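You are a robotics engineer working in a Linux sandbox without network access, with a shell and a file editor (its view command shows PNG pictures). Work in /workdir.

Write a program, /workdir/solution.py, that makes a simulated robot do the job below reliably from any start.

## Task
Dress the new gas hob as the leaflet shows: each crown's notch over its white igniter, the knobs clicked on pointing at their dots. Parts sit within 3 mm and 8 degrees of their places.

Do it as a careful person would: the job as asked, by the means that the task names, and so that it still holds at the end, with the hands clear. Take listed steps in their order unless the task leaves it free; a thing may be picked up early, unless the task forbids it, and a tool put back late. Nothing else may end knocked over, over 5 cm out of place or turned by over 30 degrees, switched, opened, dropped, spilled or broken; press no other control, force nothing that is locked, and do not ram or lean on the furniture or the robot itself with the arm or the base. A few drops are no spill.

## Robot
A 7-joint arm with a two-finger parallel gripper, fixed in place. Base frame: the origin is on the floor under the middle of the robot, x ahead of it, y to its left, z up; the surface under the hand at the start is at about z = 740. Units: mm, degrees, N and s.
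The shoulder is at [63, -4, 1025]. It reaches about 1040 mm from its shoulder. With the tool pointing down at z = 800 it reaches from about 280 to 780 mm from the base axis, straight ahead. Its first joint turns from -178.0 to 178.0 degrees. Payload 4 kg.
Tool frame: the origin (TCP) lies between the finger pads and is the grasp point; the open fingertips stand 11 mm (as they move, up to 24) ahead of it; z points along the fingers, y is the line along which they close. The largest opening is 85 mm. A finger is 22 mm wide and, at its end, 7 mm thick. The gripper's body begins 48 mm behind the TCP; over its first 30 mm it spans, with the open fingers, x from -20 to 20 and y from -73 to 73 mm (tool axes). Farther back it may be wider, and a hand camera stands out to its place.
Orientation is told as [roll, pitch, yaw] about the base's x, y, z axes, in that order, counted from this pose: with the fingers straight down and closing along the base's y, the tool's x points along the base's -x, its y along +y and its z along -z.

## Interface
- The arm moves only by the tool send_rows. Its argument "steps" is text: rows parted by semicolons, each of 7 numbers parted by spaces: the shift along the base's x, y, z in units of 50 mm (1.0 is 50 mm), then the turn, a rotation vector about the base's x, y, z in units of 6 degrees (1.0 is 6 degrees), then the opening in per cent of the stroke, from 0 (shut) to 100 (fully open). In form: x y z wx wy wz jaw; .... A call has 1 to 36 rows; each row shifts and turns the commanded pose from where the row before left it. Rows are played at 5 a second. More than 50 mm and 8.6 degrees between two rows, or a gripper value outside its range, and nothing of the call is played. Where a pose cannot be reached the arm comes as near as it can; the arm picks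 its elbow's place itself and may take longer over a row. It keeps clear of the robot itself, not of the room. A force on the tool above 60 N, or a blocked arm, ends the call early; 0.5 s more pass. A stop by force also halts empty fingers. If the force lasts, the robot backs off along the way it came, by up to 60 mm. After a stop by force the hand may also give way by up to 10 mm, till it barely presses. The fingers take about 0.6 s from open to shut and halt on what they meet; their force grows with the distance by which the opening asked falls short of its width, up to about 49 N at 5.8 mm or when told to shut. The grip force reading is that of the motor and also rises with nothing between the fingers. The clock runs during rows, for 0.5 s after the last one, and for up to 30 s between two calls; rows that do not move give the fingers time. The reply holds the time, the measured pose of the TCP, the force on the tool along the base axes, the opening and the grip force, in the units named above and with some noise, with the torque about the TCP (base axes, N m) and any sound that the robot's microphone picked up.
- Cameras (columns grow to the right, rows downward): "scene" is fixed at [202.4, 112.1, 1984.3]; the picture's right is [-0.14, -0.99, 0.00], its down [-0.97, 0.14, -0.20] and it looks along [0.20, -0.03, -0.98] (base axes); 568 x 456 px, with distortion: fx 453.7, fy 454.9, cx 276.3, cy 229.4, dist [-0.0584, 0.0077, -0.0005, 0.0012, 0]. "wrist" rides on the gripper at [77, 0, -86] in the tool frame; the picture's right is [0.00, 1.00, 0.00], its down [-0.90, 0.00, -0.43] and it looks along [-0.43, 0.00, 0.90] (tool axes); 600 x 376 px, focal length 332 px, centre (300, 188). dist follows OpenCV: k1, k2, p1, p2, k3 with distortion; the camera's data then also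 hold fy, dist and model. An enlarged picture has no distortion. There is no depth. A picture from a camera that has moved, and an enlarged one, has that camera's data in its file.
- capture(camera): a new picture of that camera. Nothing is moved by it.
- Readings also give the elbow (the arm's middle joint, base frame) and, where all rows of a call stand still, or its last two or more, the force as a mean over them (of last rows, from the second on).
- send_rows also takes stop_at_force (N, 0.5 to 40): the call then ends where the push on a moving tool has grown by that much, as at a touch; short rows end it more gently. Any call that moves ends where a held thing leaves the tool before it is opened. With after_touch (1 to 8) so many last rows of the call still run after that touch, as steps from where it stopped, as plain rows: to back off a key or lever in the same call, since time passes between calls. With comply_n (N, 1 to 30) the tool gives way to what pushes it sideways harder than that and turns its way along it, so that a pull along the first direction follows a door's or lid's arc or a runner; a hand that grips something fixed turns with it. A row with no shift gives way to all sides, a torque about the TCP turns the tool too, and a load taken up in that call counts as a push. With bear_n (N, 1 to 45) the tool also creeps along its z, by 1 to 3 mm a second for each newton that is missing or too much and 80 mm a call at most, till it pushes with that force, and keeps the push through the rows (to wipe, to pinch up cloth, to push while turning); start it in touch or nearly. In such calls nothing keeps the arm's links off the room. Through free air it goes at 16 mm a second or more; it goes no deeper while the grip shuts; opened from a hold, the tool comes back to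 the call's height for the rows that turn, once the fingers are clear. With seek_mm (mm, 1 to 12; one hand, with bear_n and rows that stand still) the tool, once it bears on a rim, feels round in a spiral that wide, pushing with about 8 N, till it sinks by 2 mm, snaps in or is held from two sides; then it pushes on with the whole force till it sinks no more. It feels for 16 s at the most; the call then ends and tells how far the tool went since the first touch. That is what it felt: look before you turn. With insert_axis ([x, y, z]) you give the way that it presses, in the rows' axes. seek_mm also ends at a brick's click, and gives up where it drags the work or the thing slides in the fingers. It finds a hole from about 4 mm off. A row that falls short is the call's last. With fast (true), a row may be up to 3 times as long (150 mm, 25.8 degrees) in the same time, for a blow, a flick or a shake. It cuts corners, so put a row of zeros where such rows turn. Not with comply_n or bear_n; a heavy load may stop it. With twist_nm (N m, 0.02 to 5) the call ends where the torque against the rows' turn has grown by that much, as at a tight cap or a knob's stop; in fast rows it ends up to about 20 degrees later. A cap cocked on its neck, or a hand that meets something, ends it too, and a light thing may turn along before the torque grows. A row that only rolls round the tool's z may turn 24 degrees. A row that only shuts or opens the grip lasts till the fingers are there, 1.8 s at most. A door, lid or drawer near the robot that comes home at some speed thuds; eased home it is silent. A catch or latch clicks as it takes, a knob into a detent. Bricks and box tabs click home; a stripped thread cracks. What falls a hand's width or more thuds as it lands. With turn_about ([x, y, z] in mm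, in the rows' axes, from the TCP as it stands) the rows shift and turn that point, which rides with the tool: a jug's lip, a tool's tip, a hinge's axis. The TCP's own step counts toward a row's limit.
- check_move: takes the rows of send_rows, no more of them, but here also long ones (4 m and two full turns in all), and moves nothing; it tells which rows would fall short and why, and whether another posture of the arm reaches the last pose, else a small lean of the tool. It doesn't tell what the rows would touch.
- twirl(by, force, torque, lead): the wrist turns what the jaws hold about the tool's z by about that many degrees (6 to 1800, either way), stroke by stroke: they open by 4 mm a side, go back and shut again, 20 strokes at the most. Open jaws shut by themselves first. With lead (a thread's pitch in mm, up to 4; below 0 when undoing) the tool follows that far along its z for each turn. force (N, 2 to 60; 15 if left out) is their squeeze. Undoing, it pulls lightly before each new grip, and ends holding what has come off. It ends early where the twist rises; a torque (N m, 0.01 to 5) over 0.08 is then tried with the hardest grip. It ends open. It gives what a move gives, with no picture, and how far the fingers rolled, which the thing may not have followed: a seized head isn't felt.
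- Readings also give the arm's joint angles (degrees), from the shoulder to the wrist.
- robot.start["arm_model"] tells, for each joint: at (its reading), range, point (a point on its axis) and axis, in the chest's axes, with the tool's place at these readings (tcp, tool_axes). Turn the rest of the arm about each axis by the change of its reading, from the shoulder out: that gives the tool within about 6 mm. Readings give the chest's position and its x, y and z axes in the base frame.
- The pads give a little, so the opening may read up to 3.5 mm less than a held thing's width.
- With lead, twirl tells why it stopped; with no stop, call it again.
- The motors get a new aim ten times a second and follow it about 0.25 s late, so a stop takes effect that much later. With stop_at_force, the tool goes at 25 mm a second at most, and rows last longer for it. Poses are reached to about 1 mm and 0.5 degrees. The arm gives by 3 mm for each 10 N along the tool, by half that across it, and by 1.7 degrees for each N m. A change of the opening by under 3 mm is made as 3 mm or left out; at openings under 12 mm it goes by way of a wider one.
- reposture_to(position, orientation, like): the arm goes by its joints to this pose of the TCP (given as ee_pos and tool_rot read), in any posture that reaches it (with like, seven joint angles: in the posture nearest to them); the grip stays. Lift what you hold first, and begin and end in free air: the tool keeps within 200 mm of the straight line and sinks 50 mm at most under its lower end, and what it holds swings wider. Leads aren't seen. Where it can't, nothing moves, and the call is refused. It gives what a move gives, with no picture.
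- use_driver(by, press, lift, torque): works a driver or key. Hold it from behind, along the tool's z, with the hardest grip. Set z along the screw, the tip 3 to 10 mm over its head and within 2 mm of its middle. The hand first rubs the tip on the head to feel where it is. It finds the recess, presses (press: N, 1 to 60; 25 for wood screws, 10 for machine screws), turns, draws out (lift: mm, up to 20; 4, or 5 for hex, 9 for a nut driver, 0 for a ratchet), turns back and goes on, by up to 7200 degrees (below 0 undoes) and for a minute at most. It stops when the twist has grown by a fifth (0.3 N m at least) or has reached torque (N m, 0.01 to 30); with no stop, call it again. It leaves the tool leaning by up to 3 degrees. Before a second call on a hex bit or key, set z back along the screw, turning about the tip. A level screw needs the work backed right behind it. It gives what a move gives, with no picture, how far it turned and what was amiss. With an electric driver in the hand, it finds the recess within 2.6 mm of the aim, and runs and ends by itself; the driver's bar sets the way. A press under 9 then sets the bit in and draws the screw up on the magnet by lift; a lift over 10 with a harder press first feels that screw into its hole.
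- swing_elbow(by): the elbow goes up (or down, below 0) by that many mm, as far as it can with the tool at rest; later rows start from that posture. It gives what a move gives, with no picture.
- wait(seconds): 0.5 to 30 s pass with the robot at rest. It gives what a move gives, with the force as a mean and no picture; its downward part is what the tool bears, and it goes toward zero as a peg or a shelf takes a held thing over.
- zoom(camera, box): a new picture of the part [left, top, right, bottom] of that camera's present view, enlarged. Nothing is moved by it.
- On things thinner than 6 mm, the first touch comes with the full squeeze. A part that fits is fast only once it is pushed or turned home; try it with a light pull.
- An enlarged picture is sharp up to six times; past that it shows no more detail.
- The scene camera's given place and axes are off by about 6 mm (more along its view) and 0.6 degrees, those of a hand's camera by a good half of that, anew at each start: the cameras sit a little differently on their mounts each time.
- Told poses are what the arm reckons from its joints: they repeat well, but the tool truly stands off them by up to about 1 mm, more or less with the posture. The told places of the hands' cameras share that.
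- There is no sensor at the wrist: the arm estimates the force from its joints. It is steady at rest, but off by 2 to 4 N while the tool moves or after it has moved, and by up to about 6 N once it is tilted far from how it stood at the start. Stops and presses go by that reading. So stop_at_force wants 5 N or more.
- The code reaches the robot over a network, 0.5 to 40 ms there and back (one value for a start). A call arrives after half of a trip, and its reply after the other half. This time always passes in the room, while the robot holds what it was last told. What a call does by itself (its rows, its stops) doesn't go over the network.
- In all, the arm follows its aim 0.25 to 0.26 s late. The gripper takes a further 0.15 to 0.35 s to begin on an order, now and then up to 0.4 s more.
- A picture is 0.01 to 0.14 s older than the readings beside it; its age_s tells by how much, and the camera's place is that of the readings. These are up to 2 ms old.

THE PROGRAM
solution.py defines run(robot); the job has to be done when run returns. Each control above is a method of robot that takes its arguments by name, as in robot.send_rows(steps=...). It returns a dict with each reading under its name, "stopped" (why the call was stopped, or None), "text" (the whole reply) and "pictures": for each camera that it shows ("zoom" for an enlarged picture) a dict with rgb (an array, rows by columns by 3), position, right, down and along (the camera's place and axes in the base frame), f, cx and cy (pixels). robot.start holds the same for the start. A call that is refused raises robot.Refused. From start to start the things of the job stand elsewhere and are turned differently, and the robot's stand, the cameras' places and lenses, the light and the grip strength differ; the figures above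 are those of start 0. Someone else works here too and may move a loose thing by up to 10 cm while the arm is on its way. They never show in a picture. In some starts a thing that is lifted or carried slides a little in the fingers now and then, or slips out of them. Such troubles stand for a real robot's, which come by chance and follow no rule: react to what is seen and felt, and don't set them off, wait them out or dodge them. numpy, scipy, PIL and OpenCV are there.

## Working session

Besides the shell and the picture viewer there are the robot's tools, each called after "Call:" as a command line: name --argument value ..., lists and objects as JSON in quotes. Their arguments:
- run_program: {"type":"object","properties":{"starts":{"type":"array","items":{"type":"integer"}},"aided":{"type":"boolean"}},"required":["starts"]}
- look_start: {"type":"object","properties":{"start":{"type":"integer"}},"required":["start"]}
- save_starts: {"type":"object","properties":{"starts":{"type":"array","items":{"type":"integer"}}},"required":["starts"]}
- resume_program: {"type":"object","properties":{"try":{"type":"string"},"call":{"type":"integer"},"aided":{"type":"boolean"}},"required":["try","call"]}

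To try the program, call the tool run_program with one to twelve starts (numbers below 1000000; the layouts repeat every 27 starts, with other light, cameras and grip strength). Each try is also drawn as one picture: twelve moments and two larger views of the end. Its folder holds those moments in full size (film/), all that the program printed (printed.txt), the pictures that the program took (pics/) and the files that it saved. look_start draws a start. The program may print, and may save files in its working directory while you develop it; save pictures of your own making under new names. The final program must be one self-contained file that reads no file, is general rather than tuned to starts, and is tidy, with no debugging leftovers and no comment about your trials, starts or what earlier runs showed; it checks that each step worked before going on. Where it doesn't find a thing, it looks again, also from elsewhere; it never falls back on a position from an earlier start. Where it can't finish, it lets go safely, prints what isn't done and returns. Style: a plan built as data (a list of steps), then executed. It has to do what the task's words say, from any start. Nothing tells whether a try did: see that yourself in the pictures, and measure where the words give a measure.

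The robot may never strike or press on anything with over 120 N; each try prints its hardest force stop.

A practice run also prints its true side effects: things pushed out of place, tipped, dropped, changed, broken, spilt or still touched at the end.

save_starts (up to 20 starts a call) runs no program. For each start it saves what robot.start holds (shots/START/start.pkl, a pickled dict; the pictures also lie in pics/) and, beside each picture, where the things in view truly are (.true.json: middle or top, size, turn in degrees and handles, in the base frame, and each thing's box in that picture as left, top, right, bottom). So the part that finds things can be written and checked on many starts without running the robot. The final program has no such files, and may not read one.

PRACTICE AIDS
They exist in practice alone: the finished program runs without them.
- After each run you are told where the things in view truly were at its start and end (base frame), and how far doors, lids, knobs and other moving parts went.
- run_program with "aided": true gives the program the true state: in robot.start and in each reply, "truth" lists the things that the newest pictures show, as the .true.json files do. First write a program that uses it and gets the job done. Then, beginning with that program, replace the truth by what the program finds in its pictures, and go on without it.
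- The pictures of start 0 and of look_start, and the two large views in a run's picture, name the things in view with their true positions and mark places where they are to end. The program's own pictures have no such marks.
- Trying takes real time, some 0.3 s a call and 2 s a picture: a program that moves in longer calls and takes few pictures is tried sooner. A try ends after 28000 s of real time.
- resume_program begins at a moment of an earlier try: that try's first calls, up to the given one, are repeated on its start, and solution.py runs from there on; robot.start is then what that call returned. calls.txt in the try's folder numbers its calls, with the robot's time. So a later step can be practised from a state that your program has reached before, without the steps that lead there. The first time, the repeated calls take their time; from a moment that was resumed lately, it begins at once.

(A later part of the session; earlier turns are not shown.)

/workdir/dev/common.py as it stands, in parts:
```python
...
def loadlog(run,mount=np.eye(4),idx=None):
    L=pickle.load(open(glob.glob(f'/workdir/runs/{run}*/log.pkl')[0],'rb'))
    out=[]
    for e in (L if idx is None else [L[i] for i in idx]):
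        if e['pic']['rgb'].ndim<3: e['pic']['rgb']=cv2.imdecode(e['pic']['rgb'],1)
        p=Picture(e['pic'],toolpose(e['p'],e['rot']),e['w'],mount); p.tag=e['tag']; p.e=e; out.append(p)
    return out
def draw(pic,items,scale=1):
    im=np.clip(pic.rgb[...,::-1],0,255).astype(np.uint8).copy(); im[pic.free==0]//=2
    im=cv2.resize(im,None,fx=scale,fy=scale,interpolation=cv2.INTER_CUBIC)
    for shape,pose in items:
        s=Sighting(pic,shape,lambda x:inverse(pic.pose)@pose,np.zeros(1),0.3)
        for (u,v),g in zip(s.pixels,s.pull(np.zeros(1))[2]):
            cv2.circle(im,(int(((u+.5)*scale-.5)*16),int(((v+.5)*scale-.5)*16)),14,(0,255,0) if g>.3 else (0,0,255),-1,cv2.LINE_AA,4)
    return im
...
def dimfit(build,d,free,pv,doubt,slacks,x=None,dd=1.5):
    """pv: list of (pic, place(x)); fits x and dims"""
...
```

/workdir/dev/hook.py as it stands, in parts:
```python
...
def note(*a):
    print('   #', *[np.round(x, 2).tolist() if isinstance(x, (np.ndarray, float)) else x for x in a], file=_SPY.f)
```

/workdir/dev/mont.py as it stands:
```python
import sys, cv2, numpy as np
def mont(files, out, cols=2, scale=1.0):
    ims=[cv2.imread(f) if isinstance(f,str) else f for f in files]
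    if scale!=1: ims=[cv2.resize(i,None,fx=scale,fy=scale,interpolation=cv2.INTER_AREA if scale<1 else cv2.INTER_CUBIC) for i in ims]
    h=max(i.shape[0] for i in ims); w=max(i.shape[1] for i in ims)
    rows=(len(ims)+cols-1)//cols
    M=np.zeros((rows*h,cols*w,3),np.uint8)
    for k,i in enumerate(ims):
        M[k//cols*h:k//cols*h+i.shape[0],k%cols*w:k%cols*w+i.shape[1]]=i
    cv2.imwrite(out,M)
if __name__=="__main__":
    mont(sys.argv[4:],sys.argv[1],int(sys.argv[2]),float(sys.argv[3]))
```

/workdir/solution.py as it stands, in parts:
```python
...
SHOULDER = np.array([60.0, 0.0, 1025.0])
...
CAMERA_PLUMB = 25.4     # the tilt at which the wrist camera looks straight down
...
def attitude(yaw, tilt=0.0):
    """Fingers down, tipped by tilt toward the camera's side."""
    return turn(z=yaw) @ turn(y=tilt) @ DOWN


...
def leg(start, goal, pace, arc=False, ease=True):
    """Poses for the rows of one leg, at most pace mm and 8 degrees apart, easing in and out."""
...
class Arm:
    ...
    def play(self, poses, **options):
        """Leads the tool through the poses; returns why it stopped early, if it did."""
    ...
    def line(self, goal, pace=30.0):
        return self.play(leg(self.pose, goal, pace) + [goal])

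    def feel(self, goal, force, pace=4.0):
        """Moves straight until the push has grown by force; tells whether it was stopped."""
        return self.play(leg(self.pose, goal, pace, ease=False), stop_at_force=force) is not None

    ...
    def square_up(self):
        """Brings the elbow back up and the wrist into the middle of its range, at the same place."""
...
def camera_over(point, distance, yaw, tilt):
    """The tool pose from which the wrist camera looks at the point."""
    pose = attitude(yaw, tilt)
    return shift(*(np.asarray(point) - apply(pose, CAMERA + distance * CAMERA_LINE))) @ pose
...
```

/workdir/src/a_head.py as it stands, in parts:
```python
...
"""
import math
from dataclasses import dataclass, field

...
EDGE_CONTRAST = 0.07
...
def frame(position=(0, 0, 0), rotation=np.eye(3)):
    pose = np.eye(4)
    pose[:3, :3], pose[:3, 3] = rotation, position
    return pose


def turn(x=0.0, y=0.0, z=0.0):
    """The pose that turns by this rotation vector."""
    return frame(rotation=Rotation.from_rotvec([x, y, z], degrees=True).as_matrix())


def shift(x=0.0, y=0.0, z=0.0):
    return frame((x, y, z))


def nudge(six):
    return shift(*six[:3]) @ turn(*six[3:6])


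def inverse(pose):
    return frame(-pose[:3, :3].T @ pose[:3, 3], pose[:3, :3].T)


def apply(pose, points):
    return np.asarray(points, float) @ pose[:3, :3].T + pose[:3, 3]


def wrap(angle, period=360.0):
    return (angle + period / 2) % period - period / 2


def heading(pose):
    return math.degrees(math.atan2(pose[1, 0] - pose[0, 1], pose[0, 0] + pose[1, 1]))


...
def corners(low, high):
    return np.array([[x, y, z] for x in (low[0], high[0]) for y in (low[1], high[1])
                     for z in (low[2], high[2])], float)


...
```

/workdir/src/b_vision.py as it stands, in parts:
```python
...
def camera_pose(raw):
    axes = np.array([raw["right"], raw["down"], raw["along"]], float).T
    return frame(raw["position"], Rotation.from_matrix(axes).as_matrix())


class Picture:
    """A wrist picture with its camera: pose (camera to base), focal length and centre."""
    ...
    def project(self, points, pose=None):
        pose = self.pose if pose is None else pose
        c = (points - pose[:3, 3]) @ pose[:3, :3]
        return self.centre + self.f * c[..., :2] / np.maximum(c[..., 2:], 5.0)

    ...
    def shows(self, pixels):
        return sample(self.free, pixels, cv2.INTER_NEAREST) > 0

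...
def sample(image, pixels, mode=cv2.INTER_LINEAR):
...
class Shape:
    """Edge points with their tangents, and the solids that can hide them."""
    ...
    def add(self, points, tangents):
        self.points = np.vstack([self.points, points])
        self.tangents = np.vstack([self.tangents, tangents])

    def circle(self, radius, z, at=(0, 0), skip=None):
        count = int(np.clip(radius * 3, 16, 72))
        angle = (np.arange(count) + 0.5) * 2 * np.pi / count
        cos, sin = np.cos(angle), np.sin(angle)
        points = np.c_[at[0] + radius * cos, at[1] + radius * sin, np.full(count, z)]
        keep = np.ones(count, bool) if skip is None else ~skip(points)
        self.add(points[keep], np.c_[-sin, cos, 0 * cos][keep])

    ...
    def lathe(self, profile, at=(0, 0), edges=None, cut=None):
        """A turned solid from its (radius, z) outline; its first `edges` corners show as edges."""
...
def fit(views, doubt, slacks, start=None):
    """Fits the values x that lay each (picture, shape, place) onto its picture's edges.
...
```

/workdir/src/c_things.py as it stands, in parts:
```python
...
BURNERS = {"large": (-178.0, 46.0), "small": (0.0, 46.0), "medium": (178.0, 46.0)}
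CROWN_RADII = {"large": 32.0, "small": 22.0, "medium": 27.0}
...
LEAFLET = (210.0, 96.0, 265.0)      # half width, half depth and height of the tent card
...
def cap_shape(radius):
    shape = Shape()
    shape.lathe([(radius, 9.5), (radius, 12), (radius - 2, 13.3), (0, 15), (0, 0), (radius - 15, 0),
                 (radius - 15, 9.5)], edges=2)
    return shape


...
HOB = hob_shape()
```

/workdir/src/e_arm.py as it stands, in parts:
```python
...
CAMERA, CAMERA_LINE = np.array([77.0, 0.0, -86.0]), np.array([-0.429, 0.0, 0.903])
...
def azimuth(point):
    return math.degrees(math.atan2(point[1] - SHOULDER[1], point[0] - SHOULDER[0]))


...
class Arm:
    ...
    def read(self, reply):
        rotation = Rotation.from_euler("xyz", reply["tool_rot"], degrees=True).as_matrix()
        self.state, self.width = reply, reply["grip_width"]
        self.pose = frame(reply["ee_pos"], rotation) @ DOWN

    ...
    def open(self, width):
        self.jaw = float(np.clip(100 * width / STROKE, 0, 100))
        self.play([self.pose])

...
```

View /workdir/dev/a.png

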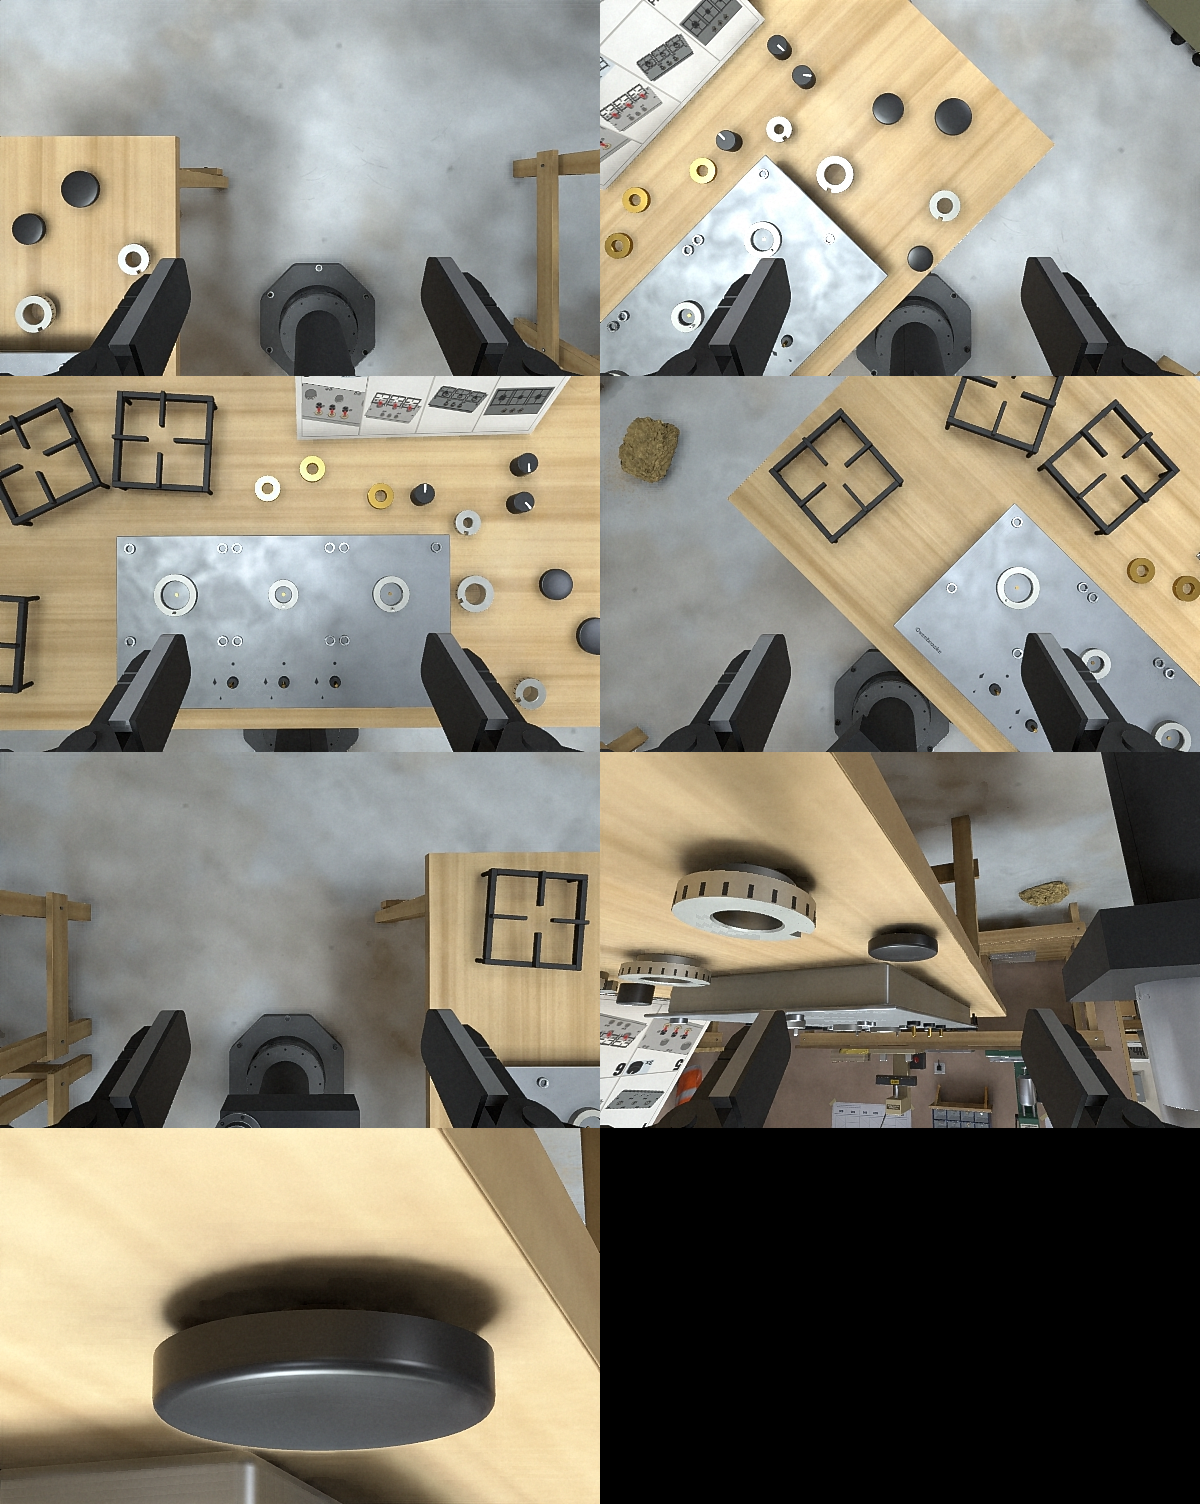

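```bash
cd /workdir/dev; cat > m5.py <<'E'
from common import *
P=loadlog('009')
z=P[6]
print(z.f,z.pose[:3,3],z.pose[:3,2])
def build(d):
    s=Shape(); s.lathe([(d['r'],d['z0']),(d['r'],d['z1']),(d['r']-.5,d['z1']+1.0),(d['r']-1.8,d['z1']+1.7),(0,d['z1']+2.2),(0,d['z0'])],edges=4); return s
c=shift(321,-304,740)
d=dict(r=23,z0=4,z1=12.5)
pv=[(p,(lambda p:lambda x:inverse(p.pose)@c@shift(*x))(p)) for p in P[5:]]
x,d,s=dimfit(build,d,['z1'],pv,[5,5,5],[3,2,1,.5,.2,.1]); print(x,d,s)
cv2.imwrite('a.png',draw(z,[(build(d),c@shift(*x))],2))
E
python m5.py
```

```text
1620.8 [ 251.3 -504.4  811.2] [ 0.31  0.91 -0.28]
[-2.03  2.43  6.81] {'r': 23.0001234, 'z0': 4.0002468, 'z1': np.float64(10.516920191530318)} 0.47115822576713196
```

View /workdir/dev/a.png

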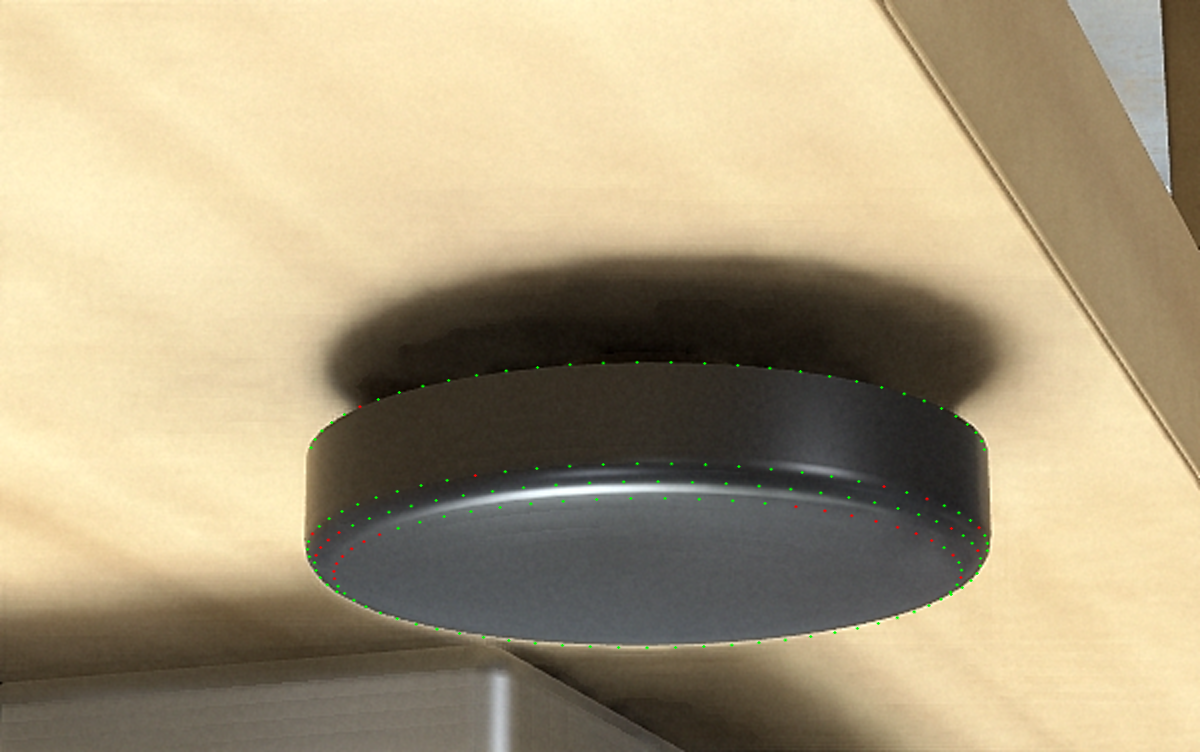

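```bash
cd /workdir/dev; sed -i 's/shape.lathe(\[(radius, 9.5), (radius, 12), (radius - 2, 13.3), (0, 15), (0, 0), (radius - 15, 0),/shape.lathe([(radius, 6), (radius - 0.2, 13), (radius - 2, 14.3), (0, 15), (0, 0), (radius - 15, 0),/; s/(radius - 15, 9.5)\], edges=2)/(radius - 15, 6)], edges=2)/' ../src/c_things.py; python - <<'E'
from common import *
for s in range(14):
    T={}
    for f in glob.glob(f'/workdir/shots/{s}/**/*.true.json',recursive=True):
        j=json.load(open(f)); j=j if isinstance(j,list) else j.get('things',j)
        for t in j: T[(t['name'],tuple(t.get('centre',t.get('top',[0]))))]=t
    h=[t for t in T.values() if 'hob' in t['name'] and 'knob' not in t['name']]
    if s==0: print(set(k[0] for k in T)); print(h)
    if not h: print(s,'no hob',len(T)); continue
    h=h[0]; H=shift(*h['centre'])@turn(z=h['yaw'])
    out=[]
    for (n,c),t in sorted(T.items()):
        if t is h: continue
        p=apply(inverse(H),c); out.append(f"{n.split()[-1][:3]}({p[0]:.0f},{p[1]:.0f})")
    print(s,h['centre'][:2],h['yaw'],' '.join(out))
E
```

```text
{'brass knob bezel', 'gas hob', 'large burner crown', 'small burner crown', 'hob knob', 'medium burner crown', 'small burner cap', 'pan support', 'medium burner cap', 'large burner cap'}
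[{'name': 'gas hob', 'centre': [441.0, 80.0, 772.0], 'size': [560.0, 291.0, 65.0], 'yaw': -90.0, 'tilt': 0, 'foot_top_z': [740.0, 805.0], 'box': [178, 166, 394, 299]}]
0 [441.0, 80.0] -90.0 bez(137,195) bez(282,209) bez(43,242) kno(354,118) kno(464,190) kno(194,265) cap(379,239) cro(422,-6) cap(573,23) cro(363,-135) sup(-403,-39) sup(-442,205) sup(-203,275) cap(445,-92) cro(322,12)
1 [326.0, 368.0] -45.0 bez(-15,241) bez(87,187) bez(158,207) kno(274,211) kno(441,165) kno(406,235) cap(544,-117) cro(331,11) cap(545,-19) cro(339,-86) sup(-429,-6) sup(-429,188) sup(-211,298) cap(419,-109) cro(409,90)
2 [440.0, -20.0] -90.0 bez(21,194) bez(-83,224) bez(144,227) kno(347,78) kno(327,138) kno(395,217) cap(564,-61) cro(414,-20) cap(543,220) cro(330,-21) sup(-537,-24) sup(-220,260) sup(-455,263) cap(551,140) cro(431,62)
3 [441.0, -20.0] -90.0 bez(43,223) bez(409,227) bez(-26,230) kno(505,229) kno(153,235) kno(289,252) cap(488,89) cro(331,-79) cap(488,-37) cro(456,-157) sup(-447,-66) sup(-455,217) sup(-227,251) cap(581,-90) cro(356,51)
4 [368.0, -255.0] -135.0 bez(108,192) bez(92,269) bez(1,220) kno(433,185) kno(299,221) kno(233,213) cap(452,-46) cro(354,-1) cap(520,73) cro(385,-141) sup(-439,-69) sup(-194,354) sup(-486,216) cap(479,-141) cro(396,86)
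5 [441.0, 30.0] -90.0 bez(250,197) bez(-20,247) bez(79,268) kno(323,197) kno(169,213) kno(521,333) cap(514,-111) cro(396,2) cap(498,14) cro(354,-98) sup(-443,-48) sup(-431,231) sup(-179,294) cap(521,217) cro(404,126)
6 [440.0, -20.0] -90.0 bez(-191,194) bez(-49,227) bez(73,229) lea(105,408) kno(347,201) kno(239,251) cap(519,4) cro(415,-23) cap(468,177) cro(413,-145) sup(-390,-56) sup(-464,138) sup(-232,381) cap(533,277) cro(360,71)
7 [491.0, 30.0] -90.0 bez(173,216) bez(-29,231) bez(51,266) kno(419,201) kno(245,217) kno(426,269) cap(554,-36) cro(335,41) cap(484,57) cro(431,-134) sup(-527,-34) sup(-420,272) sup(-204,305) cap(334,-170) cro(323,167)
8 [491.0, 30.0] -90.0 bez(147,189) bez(54,205) bez(-28,217) kno(225,180) kno(418,188) kno(290,194) cap(517,85) cro(356,31) cap(446,-100) cro(347,-111) sup(-457,-56) sup(-418,199) sup(-203,342) cap(515,288) cro(396,121)
9 no hob 15
10 no hob 15
11 no hob 15
12 no hob 15
13 no hob 15
```

```bash
cd /workdir; cat > src/d_find.py <<'E'


# ---------------------------------------------------------------- finding things

class TopView:
    """A picture laid onto a level plane, as a field of edge directions."""

    def __init__(self, picture, z, step):
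        height, width = picture.free.shape
        rays = np.c_[(corners((0, 0, 0), (width, height, 0))[::2, :2] - picture.centre) / picture.f, np.ones(4)]
        rays, eye = rays @ picture.pose[:3, :3].T, picture.pose[:3, 3]
        reach = np.clip(rays[:, :2] / np.maximum(-rays[:, 2:], 0.05) * (eye[2] - z), -750, 750)
        self.origin, self.z, self.step = eye[:2] + reach.min(0), z, step
        columns, rows = np.meshgrid(*(np.arange(0, span, step) for span in np.ptp(reach, axis=0) + 3 * step))
        pixels = picture.project(np.dstack([columns + self.origin[0], rows + self.origin[1], np.full(rows.shape, z)]))
        blur = max(0.3, 0.4 * step * picture.f / (eye[2] - z))
        values = sample(cv2.GaussianBlur(picture.log, (0, 0), blur), pixels)
        grey = values.mean(2, keepdims=True)
        values = np.dstack([grey, values - grey])
        dx, dy = (cv2.Sobel(values, cv2.CV_32F, *order) / 4 for order in ((1, 0), (0, 1)))
        seen = cv2.erode(picture.shows(pixels).astype(np.uint8), np.ones((3, 3), np.uint8))
        scale = seen / ((dx * dx + dy * dy).sum(2) + (2 * EDGE_CONTRAST) ** 2)
        self.field = [(dx * dx - dy * dy).sum(2) * scale, 2 * (dx * dy).sum(2) * scale]

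    def match(self, points, tangents):
        """How well these edge points fit at each place, from -1 to 1."""
        half = int(abs(points[:, :2]).max() / self.step) + 2
        cells = np.rint(points[:, :2] / self.step).astype(int) + half
        angle = 2 * np.arctan2(tangents[:, 1], tangents[:, 0])
        total = 0
        for layer, weights in zip(self.field, (np.cos(angle), np.sin(angle))):
            kernel = np.zeros((2 * half + 1, 2 * half + 1), np.float32)
            np.add.at(kernel, (cells[:, 1], cells[:, 0]), -weights / len(points))
            total = total + cv2.filter2D(layer, -1, kernel, borderType=cv2.BORDER_CONSTANT)
        return total

    def spot(self, pattern, least, most, yaws=(0,)):
        """The poses of the best matches of a flat pattern, best first."""
        maps = np.array([self.match(apply(turn(z=yaw), pattern.points), apply(turn(z=yaw), pattern.tangents))
                         for yaw in yaws])
        best = maps.max(0)
        rows, columns = np.nonzero((best > least) & (best == cv2.dilate(best, np.ones((13, 13), np.uint8))))
        order = np.argsort(-best[rows, columns])[:most]
        return [shift(*(self.origin + self.step * np.array([column, row])), self.z)
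                @ turn(z=yaws[maps[:, row, column].argmax()]) for row, column in zip(rows[order], columns[order])]


def circles(*radii):
    pattern = Shape()
    for radius in radii:
        pattern.circle(radius, 0)
    return pattern


def settle(pictures, shape, pose, doubt, slacks):
    """Fits a shape's pose; doubt is for shifts along and turns about its own axes."""
    def view(picture):
        return picture, shape, lambda x: inverse(picture.pose) @ pose @ nudge(x)
    x, score, count = fit([view(picture) for picture in pictures], np.maximum(doubt, 1e-3), slacks)
    return pose @ nudge(x), score if count >= 20 else 0.0


def find_hob(picture, plate):
    """The hob's pose, from two of its burners, or None."""
    top = TopView(picture, plate + 10, 1.8)
    rings = {size: top.spot(circles(radius + 3, radius - 8), 0.2, 5) for size, radius in CROWN_RADII.items()}
    guesses = []
    for left, right in (("large", "medium"), ("large", "small"), ("small", "medium")):
        for first, second in itertools.product(rings[left], rings[right]):
            way, spacing = (second - first)[:2, 3], BURNERS[right][0] - BURNERS[left][0]
            pose = ((first + second) / 2 @ turn(z=math.degrees(math.atan2(way[1], way[0])))
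                    @ shift(-BURNERS[left][0] - spacing / 2, -BURNERS[left][1], -10))
            if abs(np.linalg.norm(way) / spacing - 1) < 0.07 and abs(wrap(heading(pose) + 90 - azimuth(pose[:3, 3]))) < 80:
                guesses.append(settle([picture], HOB, pose, (8, 8, 15, 0.3, 0.3, 2), (6, 3, 1.5, 0.8)))
    pose, score = max(guesses, key=lambda guess: guess[1], default=(None, 0))
    return shift(*pose[:3, 3]) @ turn(z=heading(pose)) if score > 0.42 else None


def calibrate(pictures, hob, height_doubt):
    """The hob's pose and the wrist camera's true seat, from views of the hob from several sides."""
    def view(picture):
        return picture, HOB, lambda x: inverse(picture.told @ nudge(x[6:])) @ hob @ nudge(x)
    doubt = (6, 6, height_doubt, 0.03, 0.03, 1, 4, 4, 4, 0.5, 0.5, 0.5)
    x, score, _ = fit([view(picture) for picture in pictures], doubt, (5, 3, 2, 1, 0.6, 0.4))
    return hob @ nudge(x), nudge(x[6:]), score


def tones(picture, points):
    """Brightness and warmth (red over blue) at these points, as logarithms; NaN where they are hidden."""
    pixels = picture.project(points)
    values = np.where(picture.shows(pixels)[..., None], sample(picture.log, pixels), np.nan)
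    return values.mean(-1), values[..., 0] - values[..., 2]


def middle(values):
    values = values[np.isfinite(values)]
    return float(np.median(values)) if values.size else 0.0


def find_leaflet(pictures, table):
    """The leaflet's pose, from where its pale front meets the warm table, or None."""
    half, depth, height = LEAFLET
    along, up = np.linspace(-0.95, 0.95, 14) * half, np.linspace(0.02, 0.3, 5)
    rim = np.vstack([np.c_[along, 0 * along, 0 * along]]
                    + [np.c_[side * half + 0 * up, up * depth, up * height] for side in (-1, 1)])
    inward = np.repeat([[0, depth / height, 1], [1, 0, 0], [-1, 0, 0]], [14, 5, 5], axis=0)
    places = np.array(np.meshgrid(np.arange(-420, 420, 7), np.arange(170, 520, 5), 0)).reshape(3, -1).T
    best = (0.0, None)
    for yaw in range(-30, 31, 2):
        gain = 0
        for picture in pictures:
            inside, outside = (tones(picture, apply(table, places[:, None] + apply(turn(z=yaw), rim + side * inward)))
                               for side in (7, -7))
            gain = np.fmax(gain, np.clip(outside[1] - inside[1], 0, 0.2) * (inside[0] > outside[0] - 0.3))
        gain = gain.mean(1) / 0.2
        if gain.max() > best[0]:
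            best = (gain.max(), table @ shift(*places[gain.argmax()]) @ turn(z=yaw))
    return best[1] if best[0] > 0.7 else None


def mark_heading(pictures, kind, pose):
    """The pose turned so that a crown's notch or a knob's pointer lies where the pictures show it."""
    mark = np.array([[across, along, kind.height] for across in kind.mark[0] for along in kind.mark[1]])
    yaws = np.arange(0, 360, 3)
    points = np.array([apply(pose @ turn(z=yaw), mark) for yaw in yaws])
    evidence = np.zeros(len(yaws))
    for picture in pictures:
        light, warmth = (values - middle(values) for values in tones(picture, points))
        stands_out = np.clip(light, 0, 1) if kind.family == "knob" else np.clip(np.maximum(-light, 0) + abs(warmth), 0, 0.6)
        evidence += np.nan_to_num(stands_out).mean(1)
    return pose @ turn(z=yaws[evidence.argmax()]), (evidence.max() - np.median(evidence)) / len(pictures)
E
python - <<'E'
import re
p='/workdir/src/a_head.py'; s=open(p).read()
s=s.replace("import math\n","import itertools\nimport math\n"); open(p,'w').write(s)
E
cat > dev/m6.py <<'E'
from common import *
from PIL import Image
import time
def loadpng(f):
    j=json.load(open(f[:-4]+'.json')); j['rgb']=np.array(Image.open(f).convert('RGB'))
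    told=camera_pose(j)
    fc=frame(CAMERA,np.array([[0,1,0],[-.903,0,-.429],CAMERA_LINE]).T)
    return Picture(j,told@inverse(fc),85)
if __name__=='__main__':
  for s in (0,1,4,7):
    for f in sorted(glob.glob(f'/workdir/runs/007_start{s}/pics/*wrist.png'))[1:]:
        p=loadpng(f); t=time.time(); h=find_hob(p,784)
        print(s,f[-13:],None if h is None else (h[:3,3],heading(h),settle([p],HOB,h,(1,1,1,.3,.3,1),(.8,))[1]),round(time.time()-t,1))
E
cd dev; python m6.py
```

```text
0 004_wrist.png (array([432.32,  79.08, 790.8 ]), -89.92239572841144, 0.6253027518511896) 0.5
0 006_wrist.png None 0.2
0 009_wrist.png None 0.1
0 012_wrist.png None 0.1
1 004_wrist.png None 0.2
1 006_wrist.png None 0.1
1 009_wrist.png None 0.1
1 012_wrist.png (array([325.4 , 368.99, 784.38]), -44.96663466700701, 0.6510574906274208) 0.7
4 004_wrist.png None 0.1
4 006_wrist.png (array([ 367.28, -253.18,  782.13]), -134.8973724949735, 0.6043542426203876) 0.6
4 009_wrist.png None 0.5
4 012_wrist.png None 0.1
7 004_wrist.png (array([484.47,  25.65, 784.7 ]), -89.66027118213836, 0.5492216510467709) 0.4
7 006_wrist.png None 0.6
7 009_wrist.png None 0.1
7 012_wrist.png None 0.4
```

```bash
cd /workdir; cat > dev/t2.py <<'E'
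def run(robot):
    a=Arm(robot)
    a.line(shift(z=max(0,1120-a.pose[2,3]))@a.pose); a.square_up()
    def go(g):
        a.play(leg(a.pose,g,48,True)+[g])
        if abs(a.state['joint angles'][2])>15:
            a.read(robot.swing_elbow(by=300)); note(a.state['text'][:300])
    for az in (0,35,-35,70,-70):
        c=SHOULDER*[1,1,0]+apply(turn(z=az),(500,0,740))
        go(camera_over(c,600,az+180,CAMERA_PLUMB)); p=a.picture(); hob=find_hob(p,784)
        if hob is not None: break
    for x,y,tilt in ((-400,150,CAMERA_PLUMB),(0,330,38),(430,70,CAMERA_PLUMB)):
        c=apply(hob,(x,y,-44)); go(camera_over(c,600,azimuth(c)+180,tilt)); a.picture()
    c=apply(hob,(0,20,0))
    for tw,tilt,d in ((-85,12,360),(0,8,330),(85,12,360)):
        go(camera_over(c,d,azimuth(c)+180+tw,tilt)); a.picture()
    c=apply(hob,(89,46,0)); g=shift(*c)@shift(z=23.6)@attitude(azimuth(c)+180)
    a.jaw=0; go(shift(z=60)@g); a.line(shift(z=18)@g); a.feel(shift(z=-15)@g,6,2.0); a.read(robot.wait(seconds=0.5))
    note('touch',a.pose[2,3]-23.6,a.state['force'],hob[2,3]); a.line(shift(z=100)@g)
E
cat src/*.py dev/t2.py dev/hook.py > solution.py
```

```text
(no output)
```

Call:
run_program --starts '[1]' --aided true

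```text
start 1: the program ran to its end; ended at 45 s after 25 calls; force stops 0; side effects: none; picture: runs/010_start1/film.png
truly, at the start (base frame, mm): large burner crown middle [568.0, 142.0, 749.0], turned 44.0 degrees; small burner crown middle [679.0, 142.0, 749.0], turned -57.0 degrees; medium burner crown middle [505.0, 67.0, 749.0], turned -55.0 degrees; large burner cap middle [628.0, -99.0, 747.0], turned -97.0 degrees; small burner cap middle [545.0, -5.0, 747.0], turned -102.0 degrees; medium burner cap middle [698.0, -31.0, 747.0], turned -48.0 degrees; brass knob bezel middle [486.0, 549.0, 744.0], turned -44.0 degrees; brass knob bezel middle [520.0, 439.0, 744.0], turned -48.0 degrees; brass knob bezel middle [584.0, 403.0, 744.0], turned -29.0 degrees; pan support middle [19.0, 667.0, 763.0], turned -47.0 degrees; pan support middle [156.0, 804.0, 763.0], turned -45.0 degrees; pan support middle [387.0, 728.0, 763.0], turned 91.0 degrees; hob knob middle [669.0, 323.0, 752.0], turned 153.0 degrees; hob knob middle [779.0, 247.0, 752.0], turned -89.0 degrees; hob knob middle [755.0, 173.0, 752.0], turned -144.0 degrees; gas hob middle [326.0, 368.0, 772.0], turned -45.0 degrees
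truly, at the end (base frame, mm): large burner crown middle [568.0, 142.0, 749.0], turned 44.0 degrees; small burner crown middle [679.0, 142.0, 749.0], turned -57.0 degrees; medium burner crown middle [505.0, 67.0, 749.0], turned -55.0 degrees; large burner cap middle [628.0, -99.0, 747.0], turned -97.0 degrees; small burner cap middle [545.0, -5.0, 747.0], turned -102.0 degrees; medium burner cap middle [698.0, -31.0, 747.0], turned -48.0 degrees; brass knob bezel middle [486.0, 549.0, 744.0], turned -44.0 degrees; brass knob bezel middle [520.0, 439.0, 744.0], turned -48.0 degrees; brass knob bezel middle [584.0, 403.0, 744.0], turned -29.0 degrees; pan support middle [19.0, 667.0, 763.0], turned -47.0 degrees; pan support middle [156.0, 804.0, 763.0], turned -45.0 degrees; pan support middle [387.0, 728.0, 763.0], turned 91.0 degrees; hob knob middle [755.0, 173.0, 752.0], turned -144.0 degrees; gas hob middle [326.0, 368.0, 772.0], turned -45.0 degrees; gas hob leaflet middle [755.0, 524.0, 873.0], turned -41.0 degrees
```

```bash
cd /workdir; cut -c1-330 runs/010_start1/trace.txt; cd dev; python -c "
from common import *
P=loadlog('010')
print(len(P))
mont([p.rgb[...,::-1].astype(np.uint8) for p in P[-6:]],'a.png',2,1.0)
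"
```

```text
1 1.5 send 5  [456.2, 125.5, 1120.4] [0.0, -0.1, 0.1] F [0.0, -0.2, -1.1] w 85.2 q [-22, 24, -63, 75, 21, 93, 143]  
2 5.0 repo 1  [456.4, 125.5, 1120.6] [0.0, -0.4, -62.3] F [-1.6, -1.0, -0.5] w 85.2 q [16, 14, -2, 77, 1, 89, 100]  
3 9.3 send 19  [527.2, 0.6, 1229.4] [-0.2, 25.7, 179.6] F [0.3, -0.5, 1.6] w 85.2 q [12, 3, 13, 75, -1, 76, 1]  
4 capture 0
5 11.9 send 9  [443.5, 268.4, 1229.4] [0.4, 25.3, -144.8] F [0.1, -1.2, 0.8] w 85.2 q [30, 4, -5, 74, 1, 77, 0]  
6 capture 1
7 16.3 send 17  [227.7, 668.1, 1229.6] [0.1, 25.9, -104.2] F [-0.3, -1.5, 0.4] w 85.2 q [76, 48, -11, 2, 11, 104, 0]  {'out of reach, approached as far as the arm can': 'row 13 (row 13: joint 4 at its end (1 is at the shoulder); short by 8.0 mm and 1.0 degrees)'}
8 capture 2
9 18.9 send 10  [471.8, 495.7, 1211.5] [0.0, 37.8, -129.4] F [-0.6, 0.2, 1.5] w 85.2 q [45, 20, -9, 63, 4, 59, -2]  
10 capture 3
11 22.1 send 13  [647.7, 109.7, 1230.2] [0.4, 25.4, -169.4] F [-0.2, -0.4, 1.7] w 85.2 q [13, 23, 4, 49, -2, 83, 1]  
12 capture 4
13 25.3 send 13  [361.9, 369.9, 1034.5] [-0.1, 12.1, 148.9] F [1.2, 0.9, -0.4] w 85.2 q [62, 23, 6, 80, 10, 76, -90]  
14 capture 5
15 28.6 send 14  [361.6, 411.1, 1003.6] [0.0, 7.8, -126.4] F [-0.8, -1.4, -0.7] w 85.2 q [44, 25, -15, 84, 8, 64, -6]  
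16 29.5 swin 1 {'by': 300} [361.6, 411.1, 1003.7] [0.0, 7.8, -126.5] F [-0.7, -1.6, -0.8] w 85.2 q [44, 25, -15, 84, 8, 64, -6]  {'out of reach, approached as far as the arm can': 'row 1'}
   # clock: 29.5
ee_pos: [361.6, 411.1, 1003.7]
tool_rot: [0.0, 7.8, -126.5]
force: [-0.7, -1.6, -0.8]
moment: [0.2, -0.22, 0.06]
grip_width: 85.2
finger_force: 0.1
joint angles: [43.5, 24.8, -15.3, 84.2, 7.5, 64.2, -6.3]
elbow: [191.0, 115.9, 1408.1]
out of reach, approached as far as the arm can: row 1
17 capture 6
18 32.9 send 14  [320.2, 402.0, 1035.6] [0.4, 11.8, -41.0] F [-0.5, -1.6, -1.1] w 85.2 q [26, 28, -38, 79, 5, 75, 78]  
19 34.1 swin 1 {'by': 300} [320.5, 401.8, 1035.2] [0.4, 11.8, -41.0] F [-0.4, -1.6, -1.4] w 85.2 q [32, 26, -27, 80, 0, 75, 82]  {'out of reach, approached as far as the arm can': 'row 1'}
   # clock: 34.1
ee_pos: [320.5, 401.8, 1035.2]
tool_rot: [0.4, 11.8, -41.0]
force: [-0.4, -1.6, -1.4]
moment: [0.44, 0.05, 0.0]
grip_width: 85.2
finger_force: 0.1
joint angles: [32.1, 25.8, -27.0, 79.5, -0.3, 75.2, 82.4]
elbow: [216.1, 90.9, 1405.1]
out of reach, approached as far as the arm can: row 1

20 capture 7
21 37.8 send 16  [420.4, 339.0, 868.7] [0.1, 0.3, -136.7] F [-0.6, -0.6, 0.5] w 0.0 q [45, 35, 3, 92, -2, 52, 2]  
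22 39.4 send 5  [421.6, 338.8, 825.9] [-0.3, -0.1, -136.6] F [0.9, -0.4, -0.7] w 0.0 q [44, 39, 3, 94, -3, 47, 3]  
23 42.5 send 17 {'stop_at_force': 6} [421.1, 338.7, 808.0] [0.0, 0.0, -137.0] F [0.3, -0.2, 1.1] w 0.0 q [45, 41, 3, 95, -3, 44, 2] stopped in row 13: the force on the tool changed by as much as was asked; the commanded pose now lies on the r {'stopped in row 13': "the force on the tool changed by as much as was asked; the comma
24 43.5 wait 1 {'seconds': 0.5} [421.2, 338.8, 808.0] [0.0, 0.0, -137.0] F [0.7, 0.0, 0.5] w 0.0 q [45, 41, 3, 95, -3, 44, 2]  {'mean force': [0.63, -0.01, 0.47]}
   # touch 784.4 [0.7, 0.0, 0.5] 784.55
25 45.4 send 7  [421.0, 338.8, 908.1] [0.0, 0.1, -137.0] F [-1.3, -0.5, -0.8] w 0.0 q [45, 32, 3, 89, -2, 59, 2]  
8
```

View /workdir/dev/a.png

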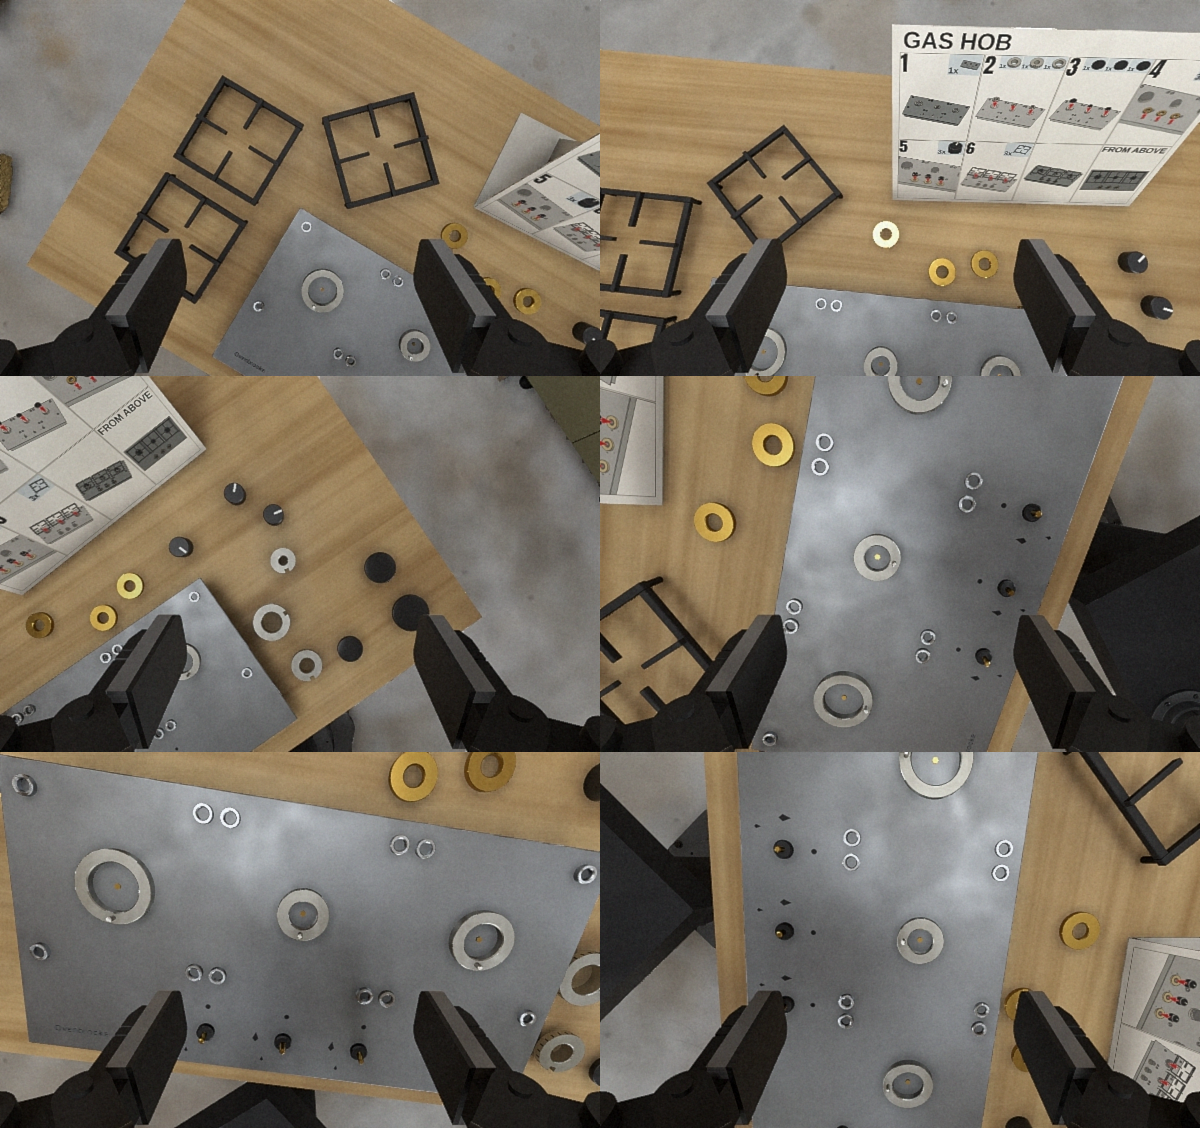

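```bash
cd /workdir; python - <<'E'
p='dev/t2.py'; s=open(p).read()
s=s.replace("""        if abs(a.state['joint angles'][2])>15:
            a.read(robot.swing_elbow(by=300)); note(a.state['text'][:300])
""","        a.square_up()\n").replace("(-400,150,CAMERA_PLUMB)","(-380,130,32)")
open(p,'w').write(s)
E
cat src/*.py dev/t2.py dev/hook.py > solution.py
```

```text
(no output)
```

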